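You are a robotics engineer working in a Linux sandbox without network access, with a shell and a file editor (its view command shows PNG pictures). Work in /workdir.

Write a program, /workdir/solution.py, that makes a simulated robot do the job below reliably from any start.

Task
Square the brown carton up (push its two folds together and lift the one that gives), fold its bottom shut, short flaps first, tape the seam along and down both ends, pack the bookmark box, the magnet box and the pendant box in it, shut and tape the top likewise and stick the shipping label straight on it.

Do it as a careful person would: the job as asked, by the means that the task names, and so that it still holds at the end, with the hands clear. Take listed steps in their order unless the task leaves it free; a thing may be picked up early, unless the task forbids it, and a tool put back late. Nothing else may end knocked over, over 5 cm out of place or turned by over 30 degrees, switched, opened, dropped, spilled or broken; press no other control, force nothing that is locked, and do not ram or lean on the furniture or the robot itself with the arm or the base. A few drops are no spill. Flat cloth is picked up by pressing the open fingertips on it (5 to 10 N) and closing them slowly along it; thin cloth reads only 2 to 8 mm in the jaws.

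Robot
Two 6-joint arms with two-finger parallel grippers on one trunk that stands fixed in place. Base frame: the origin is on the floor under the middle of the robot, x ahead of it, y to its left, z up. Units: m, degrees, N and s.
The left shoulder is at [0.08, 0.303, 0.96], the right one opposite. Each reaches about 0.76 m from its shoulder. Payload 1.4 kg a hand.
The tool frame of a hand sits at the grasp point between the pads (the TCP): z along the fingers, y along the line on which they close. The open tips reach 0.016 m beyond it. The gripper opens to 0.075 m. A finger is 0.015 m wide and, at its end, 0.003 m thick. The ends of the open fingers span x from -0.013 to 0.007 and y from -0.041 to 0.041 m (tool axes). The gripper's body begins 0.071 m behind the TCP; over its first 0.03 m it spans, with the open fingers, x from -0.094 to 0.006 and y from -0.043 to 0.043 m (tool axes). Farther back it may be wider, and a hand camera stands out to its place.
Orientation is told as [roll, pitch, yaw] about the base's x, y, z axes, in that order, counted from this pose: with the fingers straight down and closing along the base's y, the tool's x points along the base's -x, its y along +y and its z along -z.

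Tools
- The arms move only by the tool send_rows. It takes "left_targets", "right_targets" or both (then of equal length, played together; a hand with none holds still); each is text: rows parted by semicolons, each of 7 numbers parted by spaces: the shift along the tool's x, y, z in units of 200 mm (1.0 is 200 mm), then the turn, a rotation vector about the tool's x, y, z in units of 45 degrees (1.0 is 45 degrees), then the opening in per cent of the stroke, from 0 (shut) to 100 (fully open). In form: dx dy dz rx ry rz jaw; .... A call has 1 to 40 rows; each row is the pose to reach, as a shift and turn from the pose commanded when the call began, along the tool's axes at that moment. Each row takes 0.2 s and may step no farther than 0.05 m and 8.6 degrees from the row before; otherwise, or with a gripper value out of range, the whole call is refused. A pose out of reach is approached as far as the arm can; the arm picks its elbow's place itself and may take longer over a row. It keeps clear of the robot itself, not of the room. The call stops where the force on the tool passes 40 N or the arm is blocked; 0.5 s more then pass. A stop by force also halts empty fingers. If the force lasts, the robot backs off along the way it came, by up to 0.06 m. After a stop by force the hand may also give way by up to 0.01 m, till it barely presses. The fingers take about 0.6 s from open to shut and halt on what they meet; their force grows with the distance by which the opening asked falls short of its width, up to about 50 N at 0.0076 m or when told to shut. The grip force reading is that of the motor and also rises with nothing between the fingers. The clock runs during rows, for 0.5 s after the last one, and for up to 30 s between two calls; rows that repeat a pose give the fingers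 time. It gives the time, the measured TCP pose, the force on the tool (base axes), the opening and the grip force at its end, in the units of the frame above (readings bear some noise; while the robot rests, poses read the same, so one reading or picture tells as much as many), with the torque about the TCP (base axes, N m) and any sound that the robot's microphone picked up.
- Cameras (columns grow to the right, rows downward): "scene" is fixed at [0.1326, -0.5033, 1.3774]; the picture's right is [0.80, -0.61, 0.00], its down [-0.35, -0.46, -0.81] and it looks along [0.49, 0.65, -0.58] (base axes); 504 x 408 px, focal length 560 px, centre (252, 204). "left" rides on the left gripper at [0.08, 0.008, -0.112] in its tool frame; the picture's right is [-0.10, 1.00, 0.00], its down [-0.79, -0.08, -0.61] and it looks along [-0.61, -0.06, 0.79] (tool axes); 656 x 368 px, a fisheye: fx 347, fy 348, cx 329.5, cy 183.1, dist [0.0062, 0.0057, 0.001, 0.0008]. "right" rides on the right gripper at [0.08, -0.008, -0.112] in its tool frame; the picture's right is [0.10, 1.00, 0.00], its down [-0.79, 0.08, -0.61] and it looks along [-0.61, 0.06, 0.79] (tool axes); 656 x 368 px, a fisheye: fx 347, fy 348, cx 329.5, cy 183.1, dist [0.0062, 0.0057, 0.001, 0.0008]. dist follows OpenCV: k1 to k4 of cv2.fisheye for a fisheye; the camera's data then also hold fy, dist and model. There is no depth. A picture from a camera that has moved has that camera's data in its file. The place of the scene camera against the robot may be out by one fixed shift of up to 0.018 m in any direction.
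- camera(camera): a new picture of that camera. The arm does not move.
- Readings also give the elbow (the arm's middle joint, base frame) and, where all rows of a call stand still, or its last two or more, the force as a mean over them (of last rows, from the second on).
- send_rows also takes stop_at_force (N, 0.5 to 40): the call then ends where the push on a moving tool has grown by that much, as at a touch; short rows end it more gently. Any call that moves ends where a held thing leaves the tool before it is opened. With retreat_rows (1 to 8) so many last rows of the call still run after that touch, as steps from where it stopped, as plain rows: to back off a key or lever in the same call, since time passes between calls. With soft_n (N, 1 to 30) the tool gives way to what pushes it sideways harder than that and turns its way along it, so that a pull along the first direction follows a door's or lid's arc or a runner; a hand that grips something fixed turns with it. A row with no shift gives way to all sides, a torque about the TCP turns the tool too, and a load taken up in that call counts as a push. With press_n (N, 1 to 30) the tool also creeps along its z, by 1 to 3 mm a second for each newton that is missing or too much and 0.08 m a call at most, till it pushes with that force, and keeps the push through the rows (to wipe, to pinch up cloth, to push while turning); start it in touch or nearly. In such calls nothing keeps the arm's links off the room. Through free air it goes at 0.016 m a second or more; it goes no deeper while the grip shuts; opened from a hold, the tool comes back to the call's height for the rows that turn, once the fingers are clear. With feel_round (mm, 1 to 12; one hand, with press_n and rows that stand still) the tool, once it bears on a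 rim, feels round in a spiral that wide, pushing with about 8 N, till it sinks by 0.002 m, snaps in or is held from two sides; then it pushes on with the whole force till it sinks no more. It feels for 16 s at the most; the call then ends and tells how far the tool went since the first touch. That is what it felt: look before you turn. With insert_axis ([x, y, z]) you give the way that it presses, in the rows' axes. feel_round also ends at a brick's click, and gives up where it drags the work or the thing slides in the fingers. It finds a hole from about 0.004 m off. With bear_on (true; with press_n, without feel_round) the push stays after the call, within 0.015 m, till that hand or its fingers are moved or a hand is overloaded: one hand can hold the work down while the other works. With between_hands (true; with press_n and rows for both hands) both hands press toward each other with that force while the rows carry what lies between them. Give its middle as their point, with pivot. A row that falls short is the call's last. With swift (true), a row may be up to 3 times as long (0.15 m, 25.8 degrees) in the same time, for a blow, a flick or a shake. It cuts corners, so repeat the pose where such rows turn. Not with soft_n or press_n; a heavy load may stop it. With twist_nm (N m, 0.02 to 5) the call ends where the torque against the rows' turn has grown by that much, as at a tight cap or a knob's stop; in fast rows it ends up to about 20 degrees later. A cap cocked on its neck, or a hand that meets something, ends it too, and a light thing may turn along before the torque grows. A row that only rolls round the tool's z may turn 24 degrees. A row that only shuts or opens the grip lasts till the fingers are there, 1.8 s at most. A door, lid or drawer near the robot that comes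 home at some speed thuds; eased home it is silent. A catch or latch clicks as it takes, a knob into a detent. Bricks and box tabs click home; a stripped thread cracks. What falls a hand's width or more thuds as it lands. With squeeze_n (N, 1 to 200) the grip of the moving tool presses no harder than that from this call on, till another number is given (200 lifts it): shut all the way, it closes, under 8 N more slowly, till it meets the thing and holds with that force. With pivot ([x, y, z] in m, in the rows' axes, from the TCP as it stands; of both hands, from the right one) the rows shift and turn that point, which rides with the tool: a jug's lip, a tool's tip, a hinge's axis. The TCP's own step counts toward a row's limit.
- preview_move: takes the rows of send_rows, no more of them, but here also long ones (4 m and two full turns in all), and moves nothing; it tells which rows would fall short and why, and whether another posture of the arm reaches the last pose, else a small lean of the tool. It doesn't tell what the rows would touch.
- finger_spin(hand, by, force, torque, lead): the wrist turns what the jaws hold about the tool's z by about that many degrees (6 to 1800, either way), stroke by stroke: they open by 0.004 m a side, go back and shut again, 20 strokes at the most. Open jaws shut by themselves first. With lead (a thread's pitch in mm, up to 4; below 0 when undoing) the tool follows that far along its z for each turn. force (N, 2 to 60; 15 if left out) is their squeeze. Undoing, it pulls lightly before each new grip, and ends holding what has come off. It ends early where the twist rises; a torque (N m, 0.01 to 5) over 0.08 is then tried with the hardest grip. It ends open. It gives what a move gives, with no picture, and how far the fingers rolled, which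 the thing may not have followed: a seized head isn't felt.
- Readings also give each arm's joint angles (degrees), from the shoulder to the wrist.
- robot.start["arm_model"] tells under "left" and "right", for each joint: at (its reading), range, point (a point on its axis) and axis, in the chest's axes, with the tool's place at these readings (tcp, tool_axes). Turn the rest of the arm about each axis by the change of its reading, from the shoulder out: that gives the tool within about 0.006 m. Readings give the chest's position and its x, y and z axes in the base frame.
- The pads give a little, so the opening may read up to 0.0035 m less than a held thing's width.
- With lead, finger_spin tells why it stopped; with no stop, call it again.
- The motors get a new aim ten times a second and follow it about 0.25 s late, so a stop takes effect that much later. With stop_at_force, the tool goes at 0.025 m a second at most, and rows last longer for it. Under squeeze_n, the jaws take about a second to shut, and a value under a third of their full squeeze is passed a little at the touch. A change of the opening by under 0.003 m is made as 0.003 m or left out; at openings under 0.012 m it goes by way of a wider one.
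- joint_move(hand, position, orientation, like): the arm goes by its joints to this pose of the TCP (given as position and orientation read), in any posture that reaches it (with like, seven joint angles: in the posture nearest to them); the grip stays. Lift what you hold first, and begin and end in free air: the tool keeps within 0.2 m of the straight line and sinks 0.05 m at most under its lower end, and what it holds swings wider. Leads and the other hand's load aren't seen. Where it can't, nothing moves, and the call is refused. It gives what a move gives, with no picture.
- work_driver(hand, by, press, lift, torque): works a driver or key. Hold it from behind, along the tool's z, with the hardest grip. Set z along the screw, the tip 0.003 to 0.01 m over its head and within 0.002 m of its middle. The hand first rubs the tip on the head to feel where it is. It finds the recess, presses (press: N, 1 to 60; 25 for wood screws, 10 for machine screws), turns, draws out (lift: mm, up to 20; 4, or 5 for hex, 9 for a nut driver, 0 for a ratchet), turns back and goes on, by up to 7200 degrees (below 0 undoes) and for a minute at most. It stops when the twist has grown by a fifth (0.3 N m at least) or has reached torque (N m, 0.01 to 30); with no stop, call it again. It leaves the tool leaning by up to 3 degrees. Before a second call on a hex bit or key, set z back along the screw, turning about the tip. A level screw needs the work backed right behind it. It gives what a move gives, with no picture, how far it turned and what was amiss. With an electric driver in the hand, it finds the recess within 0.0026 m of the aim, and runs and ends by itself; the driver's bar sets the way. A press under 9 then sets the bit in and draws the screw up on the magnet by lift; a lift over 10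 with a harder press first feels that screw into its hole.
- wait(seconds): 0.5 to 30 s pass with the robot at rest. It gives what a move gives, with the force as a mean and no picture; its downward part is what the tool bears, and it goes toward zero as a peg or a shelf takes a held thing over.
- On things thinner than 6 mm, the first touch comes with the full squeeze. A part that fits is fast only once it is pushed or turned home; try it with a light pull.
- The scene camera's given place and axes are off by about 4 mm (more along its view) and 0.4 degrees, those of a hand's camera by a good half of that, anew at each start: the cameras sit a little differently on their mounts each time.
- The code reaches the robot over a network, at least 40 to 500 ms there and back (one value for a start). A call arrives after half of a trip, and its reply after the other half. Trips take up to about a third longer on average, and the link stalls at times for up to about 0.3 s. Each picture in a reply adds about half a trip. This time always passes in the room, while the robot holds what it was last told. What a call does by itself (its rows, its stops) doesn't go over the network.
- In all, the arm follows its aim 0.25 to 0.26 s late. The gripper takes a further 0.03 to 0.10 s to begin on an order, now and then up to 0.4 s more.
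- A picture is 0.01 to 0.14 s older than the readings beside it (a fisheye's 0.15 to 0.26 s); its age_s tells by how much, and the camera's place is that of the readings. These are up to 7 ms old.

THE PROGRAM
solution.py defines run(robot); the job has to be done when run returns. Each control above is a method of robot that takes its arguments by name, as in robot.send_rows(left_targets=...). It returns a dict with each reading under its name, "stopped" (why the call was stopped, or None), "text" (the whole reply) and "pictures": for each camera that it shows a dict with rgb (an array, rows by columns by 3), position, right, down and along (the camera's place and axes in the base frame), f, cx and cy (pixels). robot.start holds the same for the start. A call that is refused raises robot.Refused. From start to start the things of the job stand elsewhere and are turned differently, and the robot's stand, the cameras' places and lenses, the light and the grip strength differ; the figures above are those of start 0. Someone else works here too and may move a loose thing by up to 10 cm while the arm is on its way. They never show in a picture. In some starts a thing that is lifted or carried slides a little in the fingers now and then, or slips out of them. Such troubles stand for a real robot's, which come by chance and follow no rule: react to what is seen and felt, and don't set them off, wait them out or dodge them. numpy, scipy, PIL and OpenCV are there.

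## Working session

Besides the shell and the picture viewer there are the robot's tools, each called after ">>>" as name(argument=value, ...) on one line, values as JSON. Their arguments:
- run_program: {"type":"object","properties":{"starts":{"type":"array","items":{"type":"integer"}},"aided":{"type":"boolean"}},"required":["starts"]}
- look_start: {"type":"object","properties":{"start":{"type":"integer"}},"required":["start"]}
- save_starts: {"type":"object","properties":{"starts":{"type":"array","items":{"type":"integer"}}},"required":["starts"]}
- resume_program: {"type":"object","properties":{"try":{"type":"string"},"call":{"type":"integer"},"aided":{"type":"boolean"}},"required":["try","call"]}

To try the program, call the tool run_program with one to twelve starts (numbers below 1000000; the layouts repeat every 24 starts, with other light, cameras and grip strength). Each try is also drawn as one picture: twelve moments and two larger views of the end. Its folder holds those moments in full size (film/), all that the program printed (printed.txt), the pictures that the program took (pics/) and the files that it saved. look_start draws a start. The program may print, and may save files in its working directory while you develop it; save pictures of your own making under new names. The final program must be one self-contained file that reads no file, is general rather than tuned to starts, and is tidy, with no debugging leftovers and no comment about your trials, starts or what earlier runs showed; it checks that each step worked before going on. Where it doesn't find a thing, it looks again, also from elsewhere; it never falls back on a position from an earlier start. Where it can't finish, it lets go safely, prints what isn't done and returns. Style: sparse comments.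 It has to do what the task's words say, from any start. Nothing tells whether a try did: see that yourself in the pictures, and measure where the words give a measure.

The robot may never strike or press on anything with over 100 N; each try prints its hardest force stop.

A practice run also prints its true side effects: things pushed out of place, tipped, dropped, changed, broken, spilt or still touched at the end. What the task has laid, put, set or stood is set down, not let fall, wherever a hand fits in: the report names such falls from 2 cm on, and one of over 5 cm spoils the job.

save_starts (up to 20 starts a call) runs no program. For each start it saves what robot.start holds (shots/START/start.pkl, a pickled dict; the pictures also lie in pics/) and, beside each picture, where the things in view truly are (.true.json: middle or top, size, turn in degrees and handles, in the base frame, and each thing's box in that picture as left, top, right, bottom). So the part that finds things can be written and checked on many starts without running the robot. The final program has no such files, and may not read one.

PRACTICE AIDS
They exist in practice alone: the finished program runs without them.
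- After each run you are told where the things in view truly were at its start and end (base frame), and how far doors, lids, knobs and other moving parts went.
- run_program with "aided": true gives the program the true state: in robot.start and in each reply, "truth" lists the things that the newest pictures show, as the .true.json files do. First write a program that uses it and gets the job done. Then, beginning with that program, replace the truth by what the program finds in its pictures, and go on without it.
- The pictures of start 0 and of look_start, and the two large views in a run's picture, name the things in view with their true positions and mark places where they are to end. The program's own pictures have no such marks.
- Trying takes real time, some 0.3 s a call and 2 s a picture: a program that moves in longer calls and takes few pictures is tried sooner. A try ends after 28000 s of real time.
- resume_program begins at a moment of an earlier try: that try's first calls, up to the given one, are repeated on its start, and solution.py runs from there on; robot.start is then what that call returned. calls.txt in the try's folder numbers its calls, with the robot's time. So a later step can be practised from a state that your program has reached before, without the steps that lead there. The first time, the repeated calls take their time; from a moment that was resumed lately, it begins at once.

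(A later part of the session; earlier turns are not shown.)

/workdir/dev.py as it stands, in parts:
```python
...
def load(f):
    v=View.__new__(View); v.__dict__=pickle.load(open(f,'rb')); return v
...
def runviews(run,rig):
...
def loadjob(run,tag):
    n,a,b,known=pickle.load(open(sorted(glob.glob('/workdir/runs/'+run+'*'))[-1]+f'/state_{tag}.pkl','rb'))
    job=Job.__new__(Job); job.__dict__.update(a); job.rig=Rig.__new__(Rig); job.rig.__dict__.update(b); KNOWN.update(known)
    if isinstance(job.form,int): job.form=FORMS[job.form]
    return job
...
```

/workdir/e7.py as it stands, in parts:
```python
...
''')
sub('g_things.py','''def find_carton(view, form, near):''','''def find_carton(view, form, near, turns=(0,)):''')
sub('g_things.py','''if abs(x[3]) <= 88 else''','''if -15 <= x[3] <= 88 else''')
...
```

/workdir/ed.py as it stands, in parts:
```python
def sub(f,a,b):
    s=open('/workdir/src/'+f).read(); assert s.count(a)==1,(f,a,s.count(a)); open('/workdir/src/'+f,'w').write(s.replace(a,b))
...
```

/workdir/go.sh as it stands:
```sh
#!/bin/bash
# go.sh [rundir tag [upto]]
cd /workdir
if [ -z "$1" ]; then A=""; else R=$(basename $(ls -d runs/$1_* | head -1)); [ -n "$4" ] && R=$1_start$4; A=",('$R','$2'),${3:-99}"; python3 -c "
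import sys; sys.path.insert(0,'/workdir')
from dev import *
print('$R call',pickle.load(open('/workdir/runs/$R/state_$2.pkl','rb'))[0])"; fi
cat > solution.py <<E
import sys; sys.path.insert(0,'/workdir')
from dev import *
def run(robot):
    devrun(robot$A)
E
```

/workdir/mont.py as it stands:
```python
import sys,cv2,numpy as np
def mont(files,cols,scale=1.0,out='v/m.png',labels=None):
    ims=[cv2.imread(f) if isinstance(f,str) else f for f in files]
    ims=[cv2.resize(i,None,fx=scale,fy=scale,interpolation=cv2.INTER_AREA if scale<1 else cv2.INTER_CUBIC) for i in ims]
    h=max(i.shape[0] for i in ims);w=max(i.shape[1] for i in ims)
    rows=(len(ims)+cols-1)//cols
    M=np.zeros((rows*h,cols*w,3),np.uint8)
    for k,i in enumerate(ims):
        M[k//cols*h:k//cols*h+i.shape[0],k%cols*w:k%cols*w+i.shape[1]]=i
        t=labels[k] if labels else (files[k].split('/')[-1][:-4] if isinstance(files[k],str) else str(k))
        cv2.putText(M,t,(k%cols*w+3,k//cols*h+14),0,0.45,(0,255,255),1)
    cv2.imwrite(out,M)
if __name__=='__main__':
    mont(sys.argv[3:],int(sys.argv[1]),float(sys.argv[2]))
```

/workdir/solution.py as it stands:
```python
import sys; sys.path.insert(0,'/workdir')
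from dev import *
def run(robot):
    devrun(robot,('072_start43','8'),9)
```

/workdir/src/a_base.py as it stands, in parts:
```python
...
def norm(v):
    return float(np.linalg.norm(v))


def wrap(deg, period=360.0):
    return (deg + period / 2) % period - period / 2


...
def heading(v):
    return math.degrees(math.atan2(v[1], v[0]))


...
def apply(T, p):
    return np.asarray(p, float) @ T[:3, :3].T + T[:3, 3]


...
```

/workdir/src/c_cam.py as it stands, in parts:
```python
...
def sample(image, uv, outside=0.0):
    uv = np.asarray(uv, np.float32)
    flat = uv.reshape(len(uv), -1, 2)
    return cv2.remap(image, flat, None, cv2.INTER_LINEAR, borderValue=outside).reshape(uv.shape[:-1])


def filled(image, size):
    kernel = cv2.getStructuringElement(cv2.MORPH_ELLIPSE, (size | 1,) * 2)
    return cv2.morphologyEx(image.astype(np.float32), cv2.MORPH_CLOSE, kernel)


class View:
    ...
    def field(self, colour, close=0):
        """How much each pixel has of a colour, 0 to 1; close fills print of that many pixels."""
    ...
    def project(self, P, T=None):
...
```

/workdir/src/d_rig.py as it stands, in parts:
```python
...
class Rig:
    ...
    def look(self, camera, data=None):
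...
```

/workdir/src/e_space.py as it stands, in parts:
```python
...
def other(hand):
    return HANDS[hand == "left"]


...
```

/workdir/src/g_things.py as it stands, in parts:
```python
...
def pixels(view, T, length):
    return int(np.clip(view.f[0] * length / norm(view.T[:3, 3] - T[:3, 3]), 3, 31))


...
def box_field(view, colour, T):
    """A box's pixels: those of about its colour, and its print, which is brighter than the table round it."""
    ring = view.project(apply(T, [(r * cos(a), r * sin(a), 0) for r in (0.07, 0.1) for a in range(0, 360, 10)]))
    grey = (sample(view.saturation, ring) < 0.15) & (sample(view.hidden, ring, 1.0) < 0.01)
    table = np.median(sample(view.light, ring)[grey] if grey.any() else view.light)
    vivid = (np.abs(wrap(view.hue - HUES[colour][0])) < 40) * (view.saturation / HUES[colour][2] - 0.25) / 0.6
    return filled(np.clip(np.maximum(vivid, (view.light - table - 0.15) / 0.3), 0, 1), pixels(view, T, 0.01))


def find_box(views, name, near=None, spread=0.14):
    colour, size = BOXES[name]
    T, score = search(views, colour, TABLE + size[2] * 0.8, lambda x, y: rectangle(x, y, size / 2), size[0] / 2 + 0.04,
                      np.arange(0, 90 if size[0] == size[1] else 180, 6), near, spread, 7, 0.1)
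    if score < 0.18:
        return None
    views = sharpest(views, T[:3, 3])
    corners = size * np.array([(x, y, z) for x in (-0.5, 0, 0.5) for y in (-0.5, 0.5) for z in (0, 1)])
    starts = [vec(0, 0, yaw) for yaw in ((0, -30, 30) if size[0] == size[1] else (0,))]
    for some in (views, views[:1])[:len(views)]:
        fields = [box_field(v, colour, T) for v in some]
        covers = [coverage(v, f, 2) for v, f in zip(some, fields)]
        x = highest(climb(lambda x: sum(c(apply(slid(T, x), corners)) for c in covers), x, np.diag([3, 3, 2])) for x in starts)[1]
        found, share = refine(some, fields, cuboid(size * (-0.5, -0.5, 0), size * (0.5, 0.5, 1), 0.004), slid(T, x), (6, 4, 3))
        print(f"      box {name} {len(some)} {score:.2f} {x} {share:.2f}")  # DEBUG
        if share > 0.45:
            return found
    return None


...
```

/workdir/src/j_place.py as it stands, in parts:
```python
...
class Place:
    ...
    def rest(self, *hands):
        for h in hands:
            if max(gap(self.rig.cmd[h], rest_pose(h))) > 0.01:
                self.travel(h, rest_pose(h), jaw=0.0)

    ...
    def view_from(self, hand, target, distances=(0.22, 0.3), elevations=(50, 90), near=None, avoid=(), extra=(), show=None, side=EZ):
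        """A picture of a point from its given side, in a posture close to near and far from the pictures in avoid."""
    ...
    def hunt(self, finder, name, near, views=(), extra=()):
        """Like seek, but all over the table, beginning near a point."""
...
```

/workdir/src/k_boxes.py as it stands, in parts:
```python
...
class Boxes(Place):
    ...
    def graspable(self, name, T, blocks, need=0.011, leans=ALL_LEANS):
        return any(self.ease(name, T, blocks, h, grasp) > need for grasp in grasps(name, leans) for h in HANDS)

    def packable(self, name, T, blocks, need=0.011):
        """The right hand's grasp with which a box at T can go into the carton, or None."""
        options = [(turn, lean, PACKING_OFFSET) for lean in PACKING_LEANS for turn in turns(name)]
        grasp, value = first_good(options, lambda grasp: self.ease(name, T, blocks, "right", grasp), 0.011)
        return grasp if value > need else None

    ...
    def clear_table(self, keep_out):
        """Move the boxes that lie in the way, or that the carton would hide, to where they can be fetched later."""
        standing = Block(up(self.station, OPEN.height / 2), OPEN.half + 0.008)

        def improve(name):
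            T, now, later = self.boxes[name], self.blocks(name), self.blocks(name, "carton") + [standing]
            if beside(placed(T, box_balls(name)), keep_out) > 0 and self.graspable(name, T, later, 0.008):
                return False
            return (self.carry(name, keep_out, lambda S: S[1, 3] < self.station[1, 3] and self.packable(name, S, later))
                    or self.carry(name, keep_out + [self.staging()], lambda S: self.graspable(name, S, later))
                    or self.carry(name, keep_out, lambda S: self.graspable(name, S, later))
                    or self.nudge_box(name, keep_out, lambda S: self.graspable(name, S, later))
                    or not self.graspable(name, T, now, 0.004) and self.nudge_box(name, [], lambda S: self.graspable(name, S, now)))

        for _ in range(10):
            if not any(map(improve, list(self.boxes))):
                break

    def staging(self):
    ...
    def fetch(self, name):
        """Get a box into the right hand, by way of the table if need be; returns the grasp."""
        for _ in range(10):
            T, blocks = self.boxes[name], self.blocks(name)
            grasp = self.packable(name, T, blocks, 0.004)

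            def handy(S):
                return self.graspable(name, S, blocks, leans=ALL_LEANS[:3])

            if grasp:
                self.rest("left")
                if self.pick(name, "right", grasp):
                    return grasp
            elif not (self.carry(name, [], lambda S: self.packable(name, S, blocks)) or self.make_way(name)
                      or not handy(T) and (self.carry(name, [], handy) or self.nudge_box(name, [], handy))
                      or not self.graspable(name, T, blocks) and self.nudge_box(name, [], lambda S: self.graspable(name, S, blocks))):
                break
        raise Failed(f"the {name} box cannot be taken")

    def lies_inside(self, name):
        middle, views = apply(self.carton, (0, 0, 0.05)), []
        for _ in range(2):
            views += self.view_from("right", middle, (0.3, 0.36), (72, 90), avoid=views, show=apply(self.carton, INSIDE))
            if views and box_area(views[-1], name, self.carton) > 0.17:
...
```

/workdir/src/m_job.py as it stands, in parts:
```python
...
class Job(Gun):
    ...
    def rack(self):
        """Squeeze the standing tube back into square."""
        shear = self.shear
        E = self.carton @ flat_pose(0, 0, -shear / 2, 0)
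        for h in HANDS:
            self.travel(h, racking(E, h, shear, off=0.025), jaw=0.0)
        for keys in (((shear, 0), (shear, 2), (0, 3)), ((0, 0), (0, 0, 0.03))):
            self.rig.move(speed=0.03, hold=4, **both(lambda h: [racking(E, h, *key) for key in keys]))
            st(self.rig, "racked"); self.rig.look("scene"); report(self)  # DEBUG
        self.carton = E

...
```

```bash
cd /workdir; cat runs/075_start58/log.txt | grep -v "OUT OF\|goal [1-7]" | sed 's/  */ /g' | cut -c1-160; ./go.sh 072 8 9 43
```

```text
 fit left [ 4.3 -4.4 9. 21.8 -6.3] 0.74
 travel off right None [0.005 0.825] [-0.004 -0.003 -0.001]
 fit right [-8.5 8.7 15.1 22.5 -0.7] 0.94
[#188 325s] racked | l p=[ 0.419 -0.017 0.871] e=[1. 0. 1.] F=[-2.1 1. 0. ] o=0.0 | r p=[ 0.46 -0.26 0.866] e=[-0. -2. -1.] F=[ 1.9 0.3 -0.5] o=0.0
 carton true-in-frame [ 3. -8. 126.] yaw 8.9 z-axis [0.96 0.26 0. ] lW=74 | b 7 6 -0.9 | m 9 2 0.3 | p 10 12 -1.0 | gun 12 6 -0.2
[#190 328s] racked | l p=[0.419 0.019 0.863] e=[ 1. -1. -1.] F=[ 1.3 -0.9 -0.8] o=0.0 | r p=[ 0.463 -0.297 0.865] e=[ 0. -2. 1.] F=[-1.3 1.7 -0.5] o=0.0
 carton true-in-frame [ 3. -8. 126.] yaw 8.9 z-axis [0.96 0.26 0. ] lW=74 | b 7 6 -0.9 | m 9 2 0.3 | p 10 12 -1.0 | gun 12 6 -0.2
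 fit left [ 2. 5.1 20.6 16.4 -1.3] 1.01
 travel off right None [0.005 1.148] [-0.003 -0.004 0.001]
 fit right [-5.1 -1.4 8.4 13.2 -1.1] 0.94
[#200 347s] racked | l p=[ 0.409 -0.019 0.87 ] e=[-2. 2. -1.] F=[-1.9 1.3 0.8] o=0.0 | r p=[ 0.479 -0.26 0.865] e=[ 2. -4. -1.] F=[ 1.8 -0.7 -0.6] o=0.0
 carton true-in-frame [ 3. -16. 126.] yaw 1.0 z-axis [0.99 0.17 0. ] lW=86 | b 7 6 -0.9 | m 9 2 0.3 | p 10 12 -1.0 | gun 12 6 -0.2
[#202 350s] racked | l p=[0.407 0.015 0.863] e=[ 1. -0. -1.] F=[ 1. -0.1 -0.6] o=0.0 | r p=[ 0.482 -0.295 0.865] e=[-1. -2. 0.] F=[-2.4 0.1 0.5] o=0.0
 carton true-in-frame [ 3. -16. 126.] yaw 1.0 z-axis [0.99 0.17 0. ] lW=86 | b 7 6 -0.9 | m 9 2 0.3 | p 10 12 -1.0 | gun 12 6 -0.2
 fit left [ 1.8 -5.4 9.5 4.9 0.9] 0.96
 fit right [-0.6 0.2 2.4 0.7 -0.7] 0.98
 pitches [20, 20, 20, 20, 20]
 fit left [ 3. 1. 1.1 4.6 -0.2] 0.93
 fit right [-5.1 4.4 2.2 3.9 -4.4] 0.98
072_start43 call 404
```

```bash
cd /workdir; sed -i 's/(((shear, 0), (shear, 2), (0, 3)), ((0, 0)/(((shear, 0), (shear, 2), (0, 4)), ((0, 0)/' src/m_job.py; cat solution.py
```

```text
import sys; sys.path.insert(0,'/workdir')
from dev import *
def run(robot):
    devrun(robot,('072_start43','8'),9)
```

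>>> resume_program(try="072_start43", call=404, aided=true)

```text
start 43: the program ran to its end; ended at 960 s after 44 calls; force stops 0; side effects: none; picture: runs/076_start43/film.png
truly, at the start (base frame, m): brown carton middle [0.435, -0.005, 0.742], turned -90.0 degrees; bookmark box middle [0.498, 0.222, 0.751], turned 97.0 degrees; brown carton inside top [0.39, -0.005, 0.818], turned -90.0 degrees; magnet box middle [0.325, 0.236, 0.755], turned -41.0 degrees; pendant box middle [0.606, 0.106, 0.757], turned 83.0 degrees; shipping label middle [0.585, 0.21, 0.815], turned -90.0 degrees; brown carton back bottom flap middle [0.346, -0.155, 0.751], turned to 0.0 degrees (shut 90.0, open 0.0); brown carton front bottom flap middle [0.346, -0.005, 0.742], turned to 0.0 degrees (shut 90.0, open 0.0); brown carton left bottom flap middle [0.35, 0.03, 0.748], turned to 0.0 degrees (shut 90.0, open 0.0); brown carton right bottom flap middle [0.35, -0.19, 0.744], turned to -0.0 degrees (shut 90.0, open 0.0); brown carton back wall middle [0.435, -0.155, 0.751], turned to 178.0 degrees (shut 90.0, open 0.0); brown carton left wall middle [0.435, 0.03, 0.748], turned to 2.0 degrees (shut 90.0, open 0.0); brown carton right wall middle [0.435, -0.19, 0.744], turned to 2.0 degrees (shut 90.0, open 0.0); brown carton back top flap middle [0.524, -0.155, 0.751], turned to 0.0 degrees (shut 90.0, open 0.0); brown carton front top flap middle [0.524, -0.005, 0.742], turned to 0.0 degrees (shut 90.0, open 0.0); brown carton left top flap middle [0.52, 0.03, 0.748], turned to 0.0 degrees (shut 90.0, open 0.0)
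truly, at the end (base frame, m): brown carton middle [0.493, -0.138, 0.792], turned -92.0 degrees; bookmark box middle [0.461, -0.136, 0.758], turned -89.0 degrees; magnet box middle [0.398, -0.134, 0.762], turned -92.0 degrees; pendant box middle [0.405, -0.133, 0.794], turned 90.0 degrees; shipping label middle [0.585, 0.21, 0.815], turned -90.0 degrees; brown carton front top flap middle [0.493, -0.138, 0.881], turned to 0.5 degrees (shut 90.0, open 0.0); brown carton right top flap middle [0.413, -0.249, 0.877], turned to 1.4 degrees (shut 90.0, open 0.0); brown carton back top flap middle [0.34, -0.139, 0.881], turned to 1.1 degrees (shut 90.0, open 0.0); brown carton left top flap middle [0.42, -0.027, 0.877], turned to 1.5 degrees (shut 90.0, open 0.0); brown carton right wall middle [0.412, -0.25, 0.792], turned to 87.5 degrees (shut 90.0, open 0.0); brown carton back wall middle [0.34, -0.139, 0.792], turned to 92.5 degrees (shut 90.0, open 0.0); brown carton left wall middle [0.42, -0.026, 0.792], turned to 87.5 degrees (shut 90.0, open 0.0); brown carton front bottom flap middle [0.455, -0.137, 0.742], turned to 90.3 degrees (shut 90.0, open 0.0); brown carton right bottom flap middle [0.412, -0.212, 0.746], turned to 89.9 degrees (shut 90.0, open 0.0); brown carton back bottom flap middle [0.378, -0.14, 0.742], turned to 90.2 degrees (shut 90.0, open 0.0); brown carton left bottom flap middle [0.421, -0.065, 0.746], turned to 89.9 degrees (shut 90.0, open 0.0)
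truly, parts that move: brown carton back bottom flap turns from 90 (shut) to 0 (open) degrees: 0 at the start, 0 to 90.3 on the way, 90.2 at the end; brown carton front bottom flap turns from 90 (shut) to 0 (open) degrees: 0 at the start, 0 to 90.3 on the way, 90.3 at the end; brown carton left bottom flap turns from 90 (shut) to 0 (open) degrees: 0 at the start, 0 to 142.2 on the way, 89.9 at the end; brown carton right bottom flap turns from 90 (shut) to 0 (open) degrees: -0 at the start, -0 to 143.7 on the way, 89.9 at the end; brown carton back wall turns from 90 (shut) to 0 (open) degrees: 178 at the start, 45 to 178 on the way, 92.5 at the end; brown carton left wall turns from 90 (shut) to 0 (open) degrees: 2 at the start, 2 to 135 on the way, 87.5 at the end; brown carton right wall turns from 90 (shut) to 0 (open) degrees: 2 at the start, 2 to 135 on the way, 87.5 at the end; brown carton back top flap turns from 90 (shut) to 0 (open) degrees: 0 at the start, 0 to 2.1 on the way, 1.1 at the end
```

```bash
cd /workdir; cat runs/076_start43/log.txt | sed 's/  */ /g' | cut -c1-160; python3 mont.py 2 1.0 $(ls runs/076_start43/pics/*left.png | head -4)
```

```text
-- 9 packing the pendant box 21:40:48
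 fit right [-2.9 -0.2 2.3 0. -6. ] 0.93
 box pendant 1 0.39 [ 3. -7.5 -10. ] 0.58
[#413 887s] drag | l p=[0.517 0.108 0.779] e=[12. -1. 16.] F=[ 2.9 -0.7 3.2] o=0.0 | r p=[ 0.367 -0.278 1.035] e=[-0. 1. 1.] F=[1.3 0.5 1.1] o=0.0
 box pendant 1 0.48 [ -6. -16.5 -49. ] 0.87
 box pendant 1 0.46 [ -3. -15. -8.] 0.83
 box pendant 1 0.62 [3. 9. 3.] 1.00
[#441 950s] seat | r p=[ 0.418 -0.141 0.816] e=[ 1. -1. 1.] F=[-0.4 -0.5 0.7] o=53.3
 inside pendant 0.59
 carton true-in-frame [ 14. -17. 52.] yaw -3.3 z-axis [-1. 0.04 0. ] kb=90 fb=90 lb=90 lW=88 rb=90 | gun 20 15 1.0
 cpu 5
== 9 done at call 448, 959 s
```

View /workdir/v/m.png

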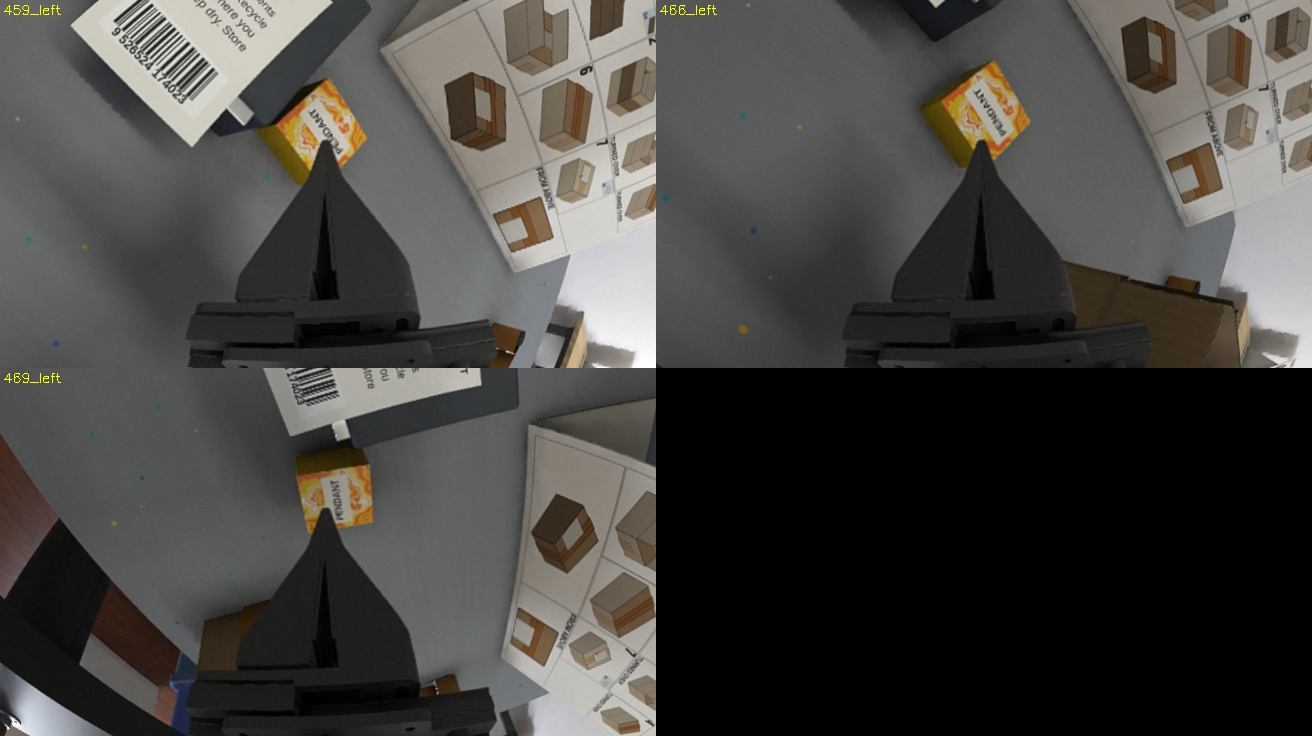

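```bash
cd /workdir; cat src/c_cam.py | sed -n 1,84p; cat > t73.py <<'E'
from dev import *
import io,contextlib
res=[]
for s in range(48):
    f=f'/workdir/shots/{s}/start.pkl'
    if not os.path.exists(f): continue
    class R: pass
    r=R(); r.start=pickle.load(open(f,'rb')); rig=Rig(r)
    for c,d in r.start['pictures'].items():
        v=rig.look(c,d)
        T={t['name']:t for t in json.load(open(f'/workdir/shots/{s}/pics/000_{c}.true.json'))['things']}
        for name in BOXES:
            t=T.get(name+' box')
            if t is None: continue
            with contextlib.redirect_stdout(io.StringIO()): F=find_box([v],name,vec(*t['centre']))
            res.append((s,c,name,None if F is None else round(1000*norm(F[:2,3]-t['centre'][:2])),None if F is None else round(wrap(heading(F[:3,0])-t['yaw'],90))))
print(len(res),sum(r[3] is None for r in res),[r for r in res if r[3] is not None and (r[3]>35 or abs(r[4])>9)])
E
python3 t73.py
```

```text
# ---------------------------------------------------------------- cameras

HUES = {"brown": (-60, 17, 0.3), "floor": (-29, 11, 0.4), "red": (-5, 14, 0.65), "tape": (-58, 12, 0.75),
        "yellow": (-78, 11, 0.9), "purple": (52, 22, 0.45), "teal": (180, 25, 0.45)}


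def sample(image, uv, outside=0.0):
    uv = np.asarray(uv, np.float32)
    flat = uv.reshape(len(uv), -1, 2)
    return cv2.remap(image, flat, None, cv2.INTER_LINEAR, borderValue=outside).reshape(uv.shape[:-1])


def filled(image, size):
    kernel = cv2.getStructuringElement(cv2.MORPH_ELLIPSE, (size | 1,) * 2)
    return cv2.morphologyEx(image.astype(np.float32), cv2.MORPH_CLOSE, kernel)


class View:
    """One picture with its lens and its camera's pose (x right, y down, z along)."""

    def __init__(self, data, cast=None):
        self.rgb = np.ascontiguousarray(data["rgb"], dtype=np.uint8)
        U, _, V = np.linalg.svd(np.column_stack([data["right"], data["down"], data["along"]]))
        self.T = pose(data["position"], U @ V)
        self.f = vec(data["f"], data.get("fy", data["f"]))
        self.c = vec(data["cx"], data["cy"])
        self.fisheye = data.get("model") == "fisheye"
        self.dist = np.asarray(data.get("dist", np.zeros(4)), float)
        self.hidden = np.zeros(self.rgb.shape[:2], np.float32)
        self.balance(cast)

    def balance(self, cast):
        """Hue, saturation and brightness, counted from the picture's greys."""
        self.smooth = cv2.GaussianBlur(self.rgb.astype(np.float32), (0, 0), 0.8)
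        logs = np.log(self.smooth + 8)
        tint, light = logs[..., ::2] - logs[..., 1:2], logs.mean(-1)
        some = tint[::4, ::4].reshape(-1, 2)
        self.cast = np.median(some, 0) if cast is None else cast
        for radius in (0.15, 0.1, 0.1):
            near = np.linalg.norm(some - self.cast, axis=1) < radius
            if near.sum() > 200:
                self.cast = np.median(some[near], 0)
        tint = tint - self.cast
        self.hue = np.degrees(np.arctan2(tint[..., 1], tint[..., 0]))
        self.saturation, self.light = np.hypot(tint[..., 0], tint[..., 1]), light

    def field(self, colour, close=0):
        """How much each pixel has of a colour, 0 to 1; close fills print of that many pixels."""
        if colour == "white":
            image = np.clip((self.light - np.percentile(self.light, 99)) / 1.2 + 1, 0, 1) * (self.saturation < 0.25)
        elif colour == "warm":
            image = self.smooth[..., 0] / math.exp(self.cast[0]) - self.smooth[..., 2] / math.exp(self.cast[1])
            image = image / max(20.0, np.percentile(image, 92))
        else:
            hue, width, full = HUES[colour]
            image = np.clip((width - np.abs(wrap(self.hue - hue))) / 6 + 0.5, 0, 1) * np.minimum(self.saturation / full, 1)
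        return filled(image, close)

    def hide_balls(self, balls):
        reach = np.linalg.norm(balls[:, :3] - self.T[:3, 3], axis=1)
        ahead = (balls[:, :3] - self.T[:3, 3]) @ self.T[:3, 2] > 0.02
        for uv, r in zip(self.project(balls[ahead, :3]), (self.f[0] * (balls[:, 3] + 0.008) / reach)[ahead]):
            cv2.circle(self.hidden, tuple(int(c) for c in uv), int(min(r * 1.15, 400)), 1.0, -1)

    def hide_hull(self, points):
        points = np.asarray(points)
        dense = np.vstack([points] + [(points + p) / 2 for p in points])
        hull = cv2.convexHull(np.clip(self.project(dense), -2000, 2000).astype(np.int32))
        cv2.fillConvexPoly(self.hidden, hull, 1.0)
        cv2.polylines(self.hidden, [hull], True, 1.0, 12)

    def bend(self, t):
        k, t2 = self.dist, t * t
        return t * (1 + t2 * (k[0] + t2 * (k[1] + t2 * (k[2] + t2 * k[3]))))

    def project(self, P, T=None):
        T = self.T if T is None else T
        Q = (np.asarray(P, float) - T[:3, 3]) @ T[:3, :3]
        if self.fisheye:
            r = np.maximum(np.hypot(Q[..., 0], Q[..., 1]), 1e-9)
            scale = self.bend(np.minimum(np.arctan2(r, Q[..., 2]), 1.6)) / r
        else:
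            scale = 1 / np.maximum(Q[..., 2], 1e-3)
        return Q[..., :2] * scale[..., None] * self.f + self.c
360 83 [(0, 'scene', 'bookmark', 89, 6), (0, 'right', 'magnet', 54, -8), (2, 'scene', 'magnet', 37, 1), (2, 'right', 'bookmark', 52, 1), (2, 'right', 'pendant', 44, 2), (6, 'scene', 'magnet', 6, 12), (6, 'right', 'bookmark', 46, 1), (7, 'right', 'bookmark', 41, -4), (8, 'right', 'bookmark', 42, 3), (9, 'right', 'bookmark', 53, -1), (9, 'right', 'magnet', 37, 0), (9, 'right', 'pendant', 60, -4), (10, 'scene', 'magnet', 22, 28), (10, 'right', 'bookmark', 40, -1), (11, 'right', 'magnet', 46, 2), (13, 'left', 'pendant', 54, 5), (14, 'right', 'bookmark', 89, 3), (14, 'right', 'magnet', 43, 0), (15, 'scene', 'bookmark', 41, -1), (15, 'scene', 'pendant', 31, 14), (19, 'scene', 'magnet', 36, -2), (19, 'right', 'bookmark', 58, 2), (20, 'right', 'pendant', 36, -11), (22, 'right', 'bookmark', 59, 10), (22, 'right', 'magnet', 61, 5), (24, 'right', 'bookmark', 45, -4), (24, 'right', 'magnet', 69, -8), (24, 'right', 'pendant', 11, -10), (24, 'left', 'magnet', 55, 5), (24, 'left', 'pendant', 47, 5), (26, 'scene', 'bookmark', 42, -17), (26, 'right', 'bookmark', 52, 0), (26, 'right', 'pendant', 43, 0), (27, 'right', 'bookmark', 37, -4), (29, 'scene', 'bookmark', 64, 1), (30, 'right', 'bookmark', 43, -2), (31, 'right', 'bookmark', 41, -3), (33, 'right', 'bookmark', 78, -5), (33, 'right', 'magnet', 47, -3), (33, 'right', 'pendant', 57, -4), (34, 'right', 'bookmark', 39, -1), (37, 'scene', 'magnet', 44, -2), (38, 'right', 'bookmark', 67, 0), (38, 'right', 'magnet', 42, -2), (39, 'right', 'pendant', 39, -14)]
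```

```bash
cd /workdir; cat > e9.py <<'E'
from ed import *
sub('g_things.py','''    return filled(np.clip(np.maximum(vivid, (view.light - table - 0.15) / 0.3), 0, 1), pixels(view, T, 0.01))''',
'''    close = cv2.distanceTransform((vivid < 0.4).astype(np.uint8), cv2.DIST_L2, 3) < 2 * pixels(view, T, 0.009)
    return filled(np.clip(np.maximum(vivid, close * (view.light - table - 0.15) / 0.3), 0, 1), pixels(view, T, 0.01))''')
sub('g_things.py','''        print(f"      box {name} {len(some)} {score:.2f} {x} {share:.2f}")  # DEBUG
        if share > 0.45:''','''        hued = sample(some[0].field(colour, 5), some[0].project(apply(found, top))).mean()
        print(f"      box {name} {len(some)} {score:.2f} {x} {share:.2f} {hued:.2f}")  # DEBUG
        if share > 0.45 and hued > 0.1:''')
sub('g_things.py','''    starts = [vec(0, 0, yaw) for yaw in ((0, -30, 30)''','''    top = size * np.array([(x, y, 1) for x in np.linspace(-0.45, 0.45, 12) for y in np.linspace(-0.45, 0.45, 12)])
    starts = [vec(0, 0, yaw) for yaw in ((0, -30, 30)''')
sub('k_boxes.py','''        for _ in range(10):
            T, blocks = self.boxes[name], self.blocks(name)
            grasp = self.packable(name, T, blocks, 0.004)
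''','''        views = []
        for _ in range(12):
            T, blocks = self.boxes[name], self.blocks(name)
            grasp = self.packable(name, T, blocks, 0.004)
''')
sub('k_boxes.py','''lambda S: self.graspable(name, S, blocks))):
                break
''','''lambda S: self.graspable(name, S, blocks))):
                if len(views) > 1:
                    break
                hand = HANDS[int(T[1, 3] < self.station[1, 3])]
                self.rest(other(hand))
                views += self.view_from(hand, T[:3, 3], avoid=views)
                self.boxes[name] = self.hunt(lambda views: find_box(views, name, T[:3, 3], 0.2), name + " box", T[:3, 3], views)
''')
E
python3 e9.py; python3 t73.py | cut -c1-60; sed -i 's/^print(len(res)/print(sum(r[3] is not None and (r[3]>35 or abs(r[4])>9) for r in res),len(res)/' t73.py; python3 t73.py | cut -c1-30; cat > t74.py <<'E'
from dev import *
job=loadjob('072_start43',8)
for n,v in runviews('076_start43',job.rig):
    F=find_box([v],'pendant',job.boxes['pendant'][:3,3]); print(n,None if F is None else F[:2,3])
job=loadjob('072_start27',12)
print(job.label[:3,3],heading(job.label[:3,0]))
E
python3 t74.py; ./go.sh 072 12 13 27
```

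```text
360 86 [(0, 'scene', 'bookmark', 89, 6), (0, 'right', 'magne
43 360 86 [(0, 'scene', 'bookm
456_right None
      box pendant 1 0.39 [  3.   -7.5 -10. ] 0.58 0.22
459_left [0.609 0.117]
      box pendant 1 0.47 [ -6.  -16.5 -49. ] 0.87 0.28
466_left [0.542 0.106]
      box pendant 1 0.52 [ -3. -18. -10.] 0.85 0.24
469_left [0.545 0.107]
482_right None
      box pendant 1 0.29 [ 1.5 36.  -1. ] 1.00 0.37
485_right [0.437 0.102]
492_right None
497_right None
[0.553 0.075 0.74 ] 35.05271297208183
072_start27 call 553
```

```bash
cd /workdir; sed 's/with contextlib.redirect_stdout(io.StringIO()): //' t73.py > t73b.py; python3 t73b.py | grep "box " | awk '$(NF-1)>0.45{print $2,$NF}' | sort -k1,1 -k2,2n | awk '{c[$1]++; if(c[$1]<=12) s[$1]=s[$1]" "$2} END{for(k in s)print k,c[k],s[k]}'; sed -i 's/hued > 0.1:/hued > 0.05:/' src/g_things.py
```

```text
magnet 96  0.00 0.11 0.11 0.18 0.21 0.25 0.25 0.26 0.28 0.32 0.32 0.32
bookmark 97  0.19 0.32 0.33 0.36 0.36 0.38 0.38 0.38 0.40 0.41 0.44 0.46
pendant 85  0.00 0.03 0.08 0.12 0.12 0.13 0.13 0.15 0.16 0.16 0.16 0.17
```

>>> resume_program(try="072_start27", call=553, aided=true)

```text
start 27: the program ran to its end; ended at 1384 s after 92 calls; force stops 0; side effects: none; picture: runs/077_start27/film.png
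truly, at the start (base frame, m): brown carton middle [0.396, -0.034, 0.742], turned -89.0 degrees; bookmark box middle [0.454, 0.222, 0.751], turned 93.0 degrees; brown carton inside top [0.352, -0.035, 0.818], turned -89.0 degrees; magnet box middle [0.348, 0.168, 0.755], turned 49.0 degrees; pendant box middle [0.577, -0.185, 0.757], turned 68.0 degrees; shipping label middle [0.563, 0.077, 0.815], turned -55.0 degrees; brown carton back bottom flap middle [0.311, -0.186, 0.751], turned to 0.0 degrees (shut 90.0, open 0.0); brown carton right bottom flap middle [0.316, -0.221, 0.744], turned to -0.0 degrees (shut 90.0, open 0.0); brown carton back wall middle [0.4, -0.184, 0.751], turned to 178.0 degrees (shut 90.0, open 0.0); brown carton front bottom flap middle [0.308, -0.036, 0.742], turned to 0.0 degrees (shut 90.0, open 0.0); brown carton left bottom flap middle [0.311, -0.001, 0.748], turned to 0.0 degrees (shut 90.0, open 0.0); brown carton right wall middle [0.401, -0.219, 0.744], turned to 2.0 degrees (shut 90.0, open 0.0); brown carton left wall middle [0.396, 0.001, 0.748], turned to 2.0 degrees (shut 90.0, open 0.0); brown carton back top flap middle [0.489, -0.182, 0.751], turned to 0.0 degrees (shut 90.0, open 0.0); brown carton right top flap middle [0.486, -0.217, 0.744], turned to -0.0 degrees (shut 90.0, open 0.0); brown carton left top flap middle [0.48, 0.003, 0.748], turned to 0.0 degrees (shut 90.0, open 0.0)
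truly, at the end (base frame, m): brown carton middle [0.506, -0.115, 0.792], turned -81.0 degrees; shipping label middle [0.595, 0.088, 0.815], turned -60.0 degrees; brown carton left top flap middle [0.421, -0.057, 0.839], turned to 90.0 degrees (shut 90.0, open 0.0); brown carton left wall middle [0.413, -0.019, 0.792], turned to 87.6 degrees (shut 90.0, open 0.0); brown carton front top flap middle [0.468, -0.121, 0.843], turned to 90.2 degrees (shut 90.0, open 0.0); label feeder middle [0.589, 0.092, 0.777], turned -55.0 degrees; brown carton back top flap middle [0.393, -0.138, 0.843], turned to 90.3 degrees (shut 90.0, open 0.0); brown carton right top flap middle [0.44, -0.203, 0.839], turned to 90.0 degrees (shut 90.0, open 0.0); brown carton right wall middle [0.447, -0.24, 0.792], turned to 87.6 degrees (shut 90.0, open 0.0); brown carton back wall middle [0.355, -0.144, 0.792], turned to 92.4 degrees (shut 90.0, open 0.0); leaflet middle [0.79, -0.227, 0.873], turned -94.0 degrees
truly, parts that move: brown carton back bottom flap turns from 90 (shut) to 0 (open) degrees: 0 at the start, -1.5 to 90.3 on the way, 90 at the end; brown carton right bottom flap turns from 90 (shut) to 0 (open) degrees: -0 at the start, -0 to 147.5 on the way, 89.7 at the end; brown carton back wall turns from 90 (shut) to 0 (open) degrees: 178 at the start, 45 to 178 on the way, 92.4 at the end; brown carton front bottom flap turns from 90 (shut) to 0 (open) degrees: 0 at the start, -0.5 to 90.3 on the way, 90 at the end; brown carton left bottom flap turns from 90 (shut) to 0 (open) degrees: 0 at the start, 0 to 138.3 on the way, 89.7 at the end; brown carton right wall turns from 90 (shut) to 0 (open) degrees: 2 at the start, 2 to 135 on the way, 87.6 at the end; brown carton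 left wall turns from 90 (shut) to 0 (open) degrees: 2 at the start, 2 to 135 on the way, 87.6 at the end; brown carton back top flap turns from 90 (shut) to 0 (open) degrees: 0 at the start, -1.1 to 90.3 on the way, 90.3 at the end
```

```bash
cd /workdir; cat runs/077_start27/log.txt | sed 's/  */ /g' | cut -c1-160 | head -30; ls runs/077_start27/pics/*left.png | wc -l; python3 mont.py 2 1.0 $(ls runs/077_start27/pics/*left.png | sed -n 4,9p)
```

```text
-- 13 sticking the label on 22:02:33
 fit left [ 4.7 1.3 0.2 0. -4.6] 0.96
 fit right [-6.1 -1.6 -0.4 0. -2.8] 0.85
 pitches [20, 20, 20, 20, 20]
 fit left [ 4.5 2.5 -2.8 0. -3.2] 0.74
 fit right [-9.9 0.1 0.4 0. -2.3] 0.81
 fit left [ 3.5 1.5 -0.2 0. -3.6] 0.77
 label (-32, 38, 8) 0.008529597924311474 [-0.003 0. -0.001]
 !#583 {'stopped in row 7 (left hand)': 'the held thing left the tool; the commanded pose is now the measured one', 'stopped': 'stopped in row 7 (left hand): th
[#584 1284s] shut | l p=[0.505 0.045 0.83 ] e=[0. 0. 0.] F=[0.3 0.3 0.6] o=0.0
 label (-32, 38, 8) 0.013221013433084097 [-0.001 0.001 -0. ]
[#597 1305s] shut | l p=[0.515 0.051 0.822] e=[-2. 1. -1.] F=[ 0.2 -0.4 0.6] o=0.0
 label (-26, 38, 8) 0.013302796701492214 [-0.008 -0.001 -0.003]
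[#613 1332s] shut | l p=[0.524 0.058 0.824] e=[-1. -1. 0.] F=[-1.5 0.4 1.2] o=0.0
 label (-26, 38, 8) 0.0125474868921539 [-0.005 0.001 -0.002]
[#626 1353s] shut | l p=[0.527 0.058 0.826] e=[ 1. -1. 3.] F=[ 0. -0.5 1.2] o=0.0
 travel off left None [0.006 0.408] [-0.003 -0. 0.005]
 label (-26, 38, 8) 0.013816715891918364 [-0.004 0.001 -0.002]
[#639 1375s] shut | l p=[0.529 0.059 0.825] e=[ 0. -0. 1.] F=[-1. 0.6 1.7] o=0.0
Traceback (most recent call last):
 File "/workdir/dev.py", line 94, in devrun
 File "/workdir/src/m_job.py", line 471, in attempt
 File "/workdir/src/m_job.py", line 448, in stick_label
 File "/workdir/src/m_job.py", line 419, in lay_label
 File "/workdir/src/m_job.py", line 416, in take_label
dev.Failed: the label cannot be taken
[#644 1383s] END | l p=[0.477 0.028 0.945] e=[ 1. -2. -2.] F=[ 0.7 0.5 -1.9] o=0.0 | r p=[ 0.367 -0.277 1.035] e=[0. 0. 0.] F=[ 0.5 0.1 -0.4] o=0.0
 carton true-in-frame [-2. 6. 52.] yaw 0.5 z-axis [-0.99 -0.15 0. ] kb=90 kt=90 fb=90 ft=90 lb=90 lt=90 lW=88 rb=90 rt=90 | gun -7 1 1.1
24
```

View /workdir/v/m.png

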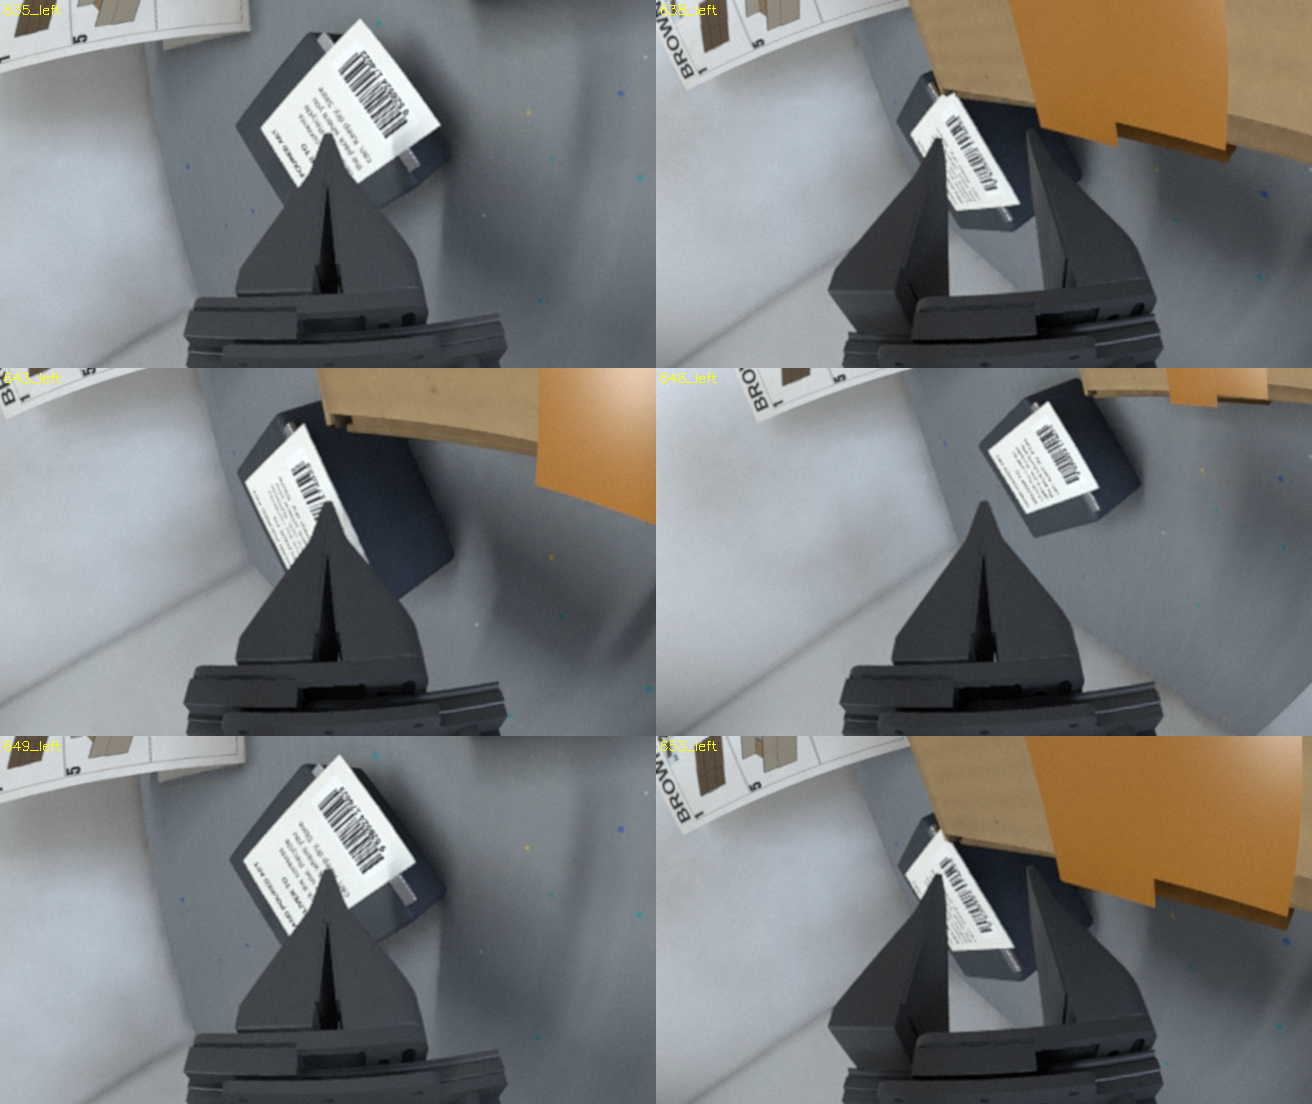

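```bash
cd /workdir; cat dry.py; grep -h "label (" v/d1.txt | head -30; for d in runs/06[4-9]_* runs/07*; do [ -f $d/log.txt ] && grep -H -m1 " label (" $d/log.txt | sed 's/runs.//; s/.log.txt//' | cut -c1-50; done
```

```text
# kinematic dry run of the whole job without vision: finds Python errors and planning failures
from dev import *
import dev, io, contextlib
from multiprocessing import Pool
L=pickle.load(open('layouts.pkl','rb'))
class Bot:
    def __init__(s,n):
        s.start=pickle.load(open(f'shots/{n}/start.pkl','rb')); s.n=0; s.t=0; s.width=0; s.hold=set()
        s.T={h:rest_pose(h) for h in HANDS}; s.o=dict.fromkeys(HANDS,0.0); s.start=dict(s.start,**s.reply())
    def reply(s):
        r={'stopped':None,'text':'','t':s.t,'heard':'rip'}
        for h in HANDS: r.update({h+'_position':s.T[h][:3,3],h+'_orientation':to_rpy(s.T[h][:3,:3]),h+'_opening':s.o[h],h+'_force':[0,0,0]})
        return r
    def wait(s,seconds): s.t+=seconds; s.n+=1; return s.reply()
    def send_rows(s,**k):
        s.n+=1; rows=0
        for h in HANDS:
            if h+'_targets' in k:
                R=k[h+'_targets'].split(';'); rows=len(R); x=np.array(R[-1].split(),float); assert rows<=40
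                s.T[h]=s.T[h]@pose(x[:3]*0.2,expm(np.radians(x[3:6]*45))); want=x[6]*0.00075
                if want>0: s.o[h]=want; s.hold.discard(h)
                elif rows==7 and len(set(r.strip() for r in R))==1 and 'squeeze_n' in k: s.o[h]=s.width; s.hold.add(h)
                elif h not in s.hold: s.o[h]=0
        s.t+=rows*0.2+0.9; return s.reply()
class V:
    def __init__(s,T,name): s.T=T; s.name=name
class Dry(Job):
    def __init__(s,n):
        Job.__init__(s,Bot(n)); l=L[n]; s.rig.look=lambda c,d=None:V(s.rig.at.get(c,np.eye(4))@pose(CAMERA),c)
        s.boxes=dict(l['boxes']); s.label=l['label']; s.carton=l['carton']; s.edge=l['edge']
        s.gun=l['gun'] if l['gun'] is not None else flat_pose(s.edge[0,3]+0.24,min(-0.4,apply(s.carton,(0.26,0,0))[1]-0.12),0); s.widen()
    def survey(s): pass
    def seek(s,finder,name,hand,target,views=(),**w):
        if not views and not s.view_from(hand,target,**w): print('NOVIEW',name,hand)
        if name=='carton': return (V(None,hand),s.carton,0.0)
        if name.endswith(' box'): s.rig.robot.width=BOXES[name[:-4]][1][1]; return s.boxes[name[:-4]]
        s.rig.robot.width={'tape gun':0.0218,'label':0.0003}.get(name,0)
        return {'tape gun':s.gun,'label':s.label,'flat carton':s.carton}.get(name,True)
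    def feel_table(s,poses): return both(lambda h:(0,0))
    def recognise(s,*f):
        s.carton=s.station; s.view_carton('right',None); s.view_carton('left',None); s.set_carton(s.station,TALL if TALL in f else LYING if s.form is UPTURNED else OPEN)
    def tape_lies(s,*a): return True
    def lies_inside(s,name): s.view_from("right", apply(s.carton,(0,0,0.05)), (0.3, 0.36), (72, 90), show=apply(s.carton, INSIDE)); return True
    def meet_wall(s,a,h,l,f,t=0): s.roll((a,h,l,f,0 if a>0 else 180,t)); return a,True
    def roll(s,*k): Job.roll(s,*k); s.k=k[-1]; return True
    def roller(s): return vec(s.k[0],0,s.k[1]) if hasattr(s,'k') else np.zeros(3)
dev.white_at=lambda *a:True; dev.report=lambda j:None; dev.find_flat=lambda v:None
_k=[0]
def _fl(v,T,*r): return None if r else T
dev.fit_label=_fl
def one(n):
    buf=io.StringIO(); t=time.time(); res='ok'
    with contextlib.redirect_stdout(buf):
        j=Dry(n)
        try:
            for name,step in j.steps(): print('STEP',name); j.attempt(step)
            res+=' D %s'%err(j.bending,None)
        except Failed as e: res=f'FAILED in {name}: {e} '+' '.join(f.name for f in traceback.extract_tb(e.__traceback__)[2:])
        except Exception: res=' '.join(f'{f.name}:{f.lineno}' for f in traceback.extract_tb(sys.exc_info()[2])[2:])+' '+repr(sys.exc_info()[1])
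    odd=[];step=''
    for l in buf.getvalue().splitlines():
        if l.startswith('STEP'): step=l[5:14]
        elif 'slid' in l: res+=' slid %.0f %.0f'%(lambda g:(g[0]*1000,g[1]))(eval(l.split('slid')[1].split(')')[0]+')'))
        elif 'label (' in l: res+=' '+l.split('label')[1].split('|')[0]
        elif 'OUT OF' in l or 'NOVIEW' in l or 'trouble' in l: odd.append(step+':'+l)
    return f'{n:2d} cpu {time.time()-t:.0f} sim {j.rig.robot.t:.0f} calls {j.rig.robot.n} {res}'+(f'\n     {len(odd)} odd: {odd[0]} .. {odd[-1]}' if odd else '')
if __name__=='__main__':
  with Pool(2) as p:
    for s in p.imap(one,[int(a) for a in sys.argv[1:]] or range(24)): print(s,flush=True)
065_start27:[#544 1175s] label (-24, -1, 38, 15) 0
065_start28:[#545 1070s] label (0, -1, 30, 0) 0.01
065_start31:[#664 1258s] label (0, -1, 30, 0) 0.03
065_start32:[#534 1109s] label (-24, -1, 38, 8) 0.
065_start33:[#530 1042s] label (0, -1, 30, 0) 0.03
065_start35:[#613 1410s] label (0, -1, 30, 0) 0.03
065_start37:[#548 1154s] label (0, -1, 30, 0) 0.03
065_start38:[#523 972s] label (0, -1, 30, 0) 0.049
068_start26:[#563 1116s] label (0, -1, 30, 0) 0.04
068_start34:[#670 1508s] label (12, -1, 30, 0) 0.0
068_start40:[#571 1119s] label (0, -1, 30, 0) 0.04
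068_start41:[#549 1106s] label (0, -1, 30, 0) 0.03
068_start47:[#530 1194s] label (0, -1, 30, 0) 0.04
069_start26:[#78 132s] label (0, 30, 0) 0.034 | l 
069_start27:[#78 149s] label (-38, 30, 0) 0.011 | 
069_start35:[#78 150s] label (0, 30, 0) 0.035 | l 
069_start40:[#78 134s] label (0, 30, 0) 0.049 | l 
072_start27:   label (-32, 38, 8) 0.00879273600660
072_start29:   label (0, 30, 0) 0.0471610593280867
072_start30:   label (0, 30, 8) 0.0187683467791464
072_start35:   label (0, 30, 0) 0.0343814998655818
072_start36:   label (0, 30, 0) 0.0453430104837214
072_start44:   label (0, 30, 0) 0.0464363184563706
072_start45:   label (0, 30, 8) 0.0193400716676782
077_start27:   label (-32, 38, 8) 0.00852959792431
```

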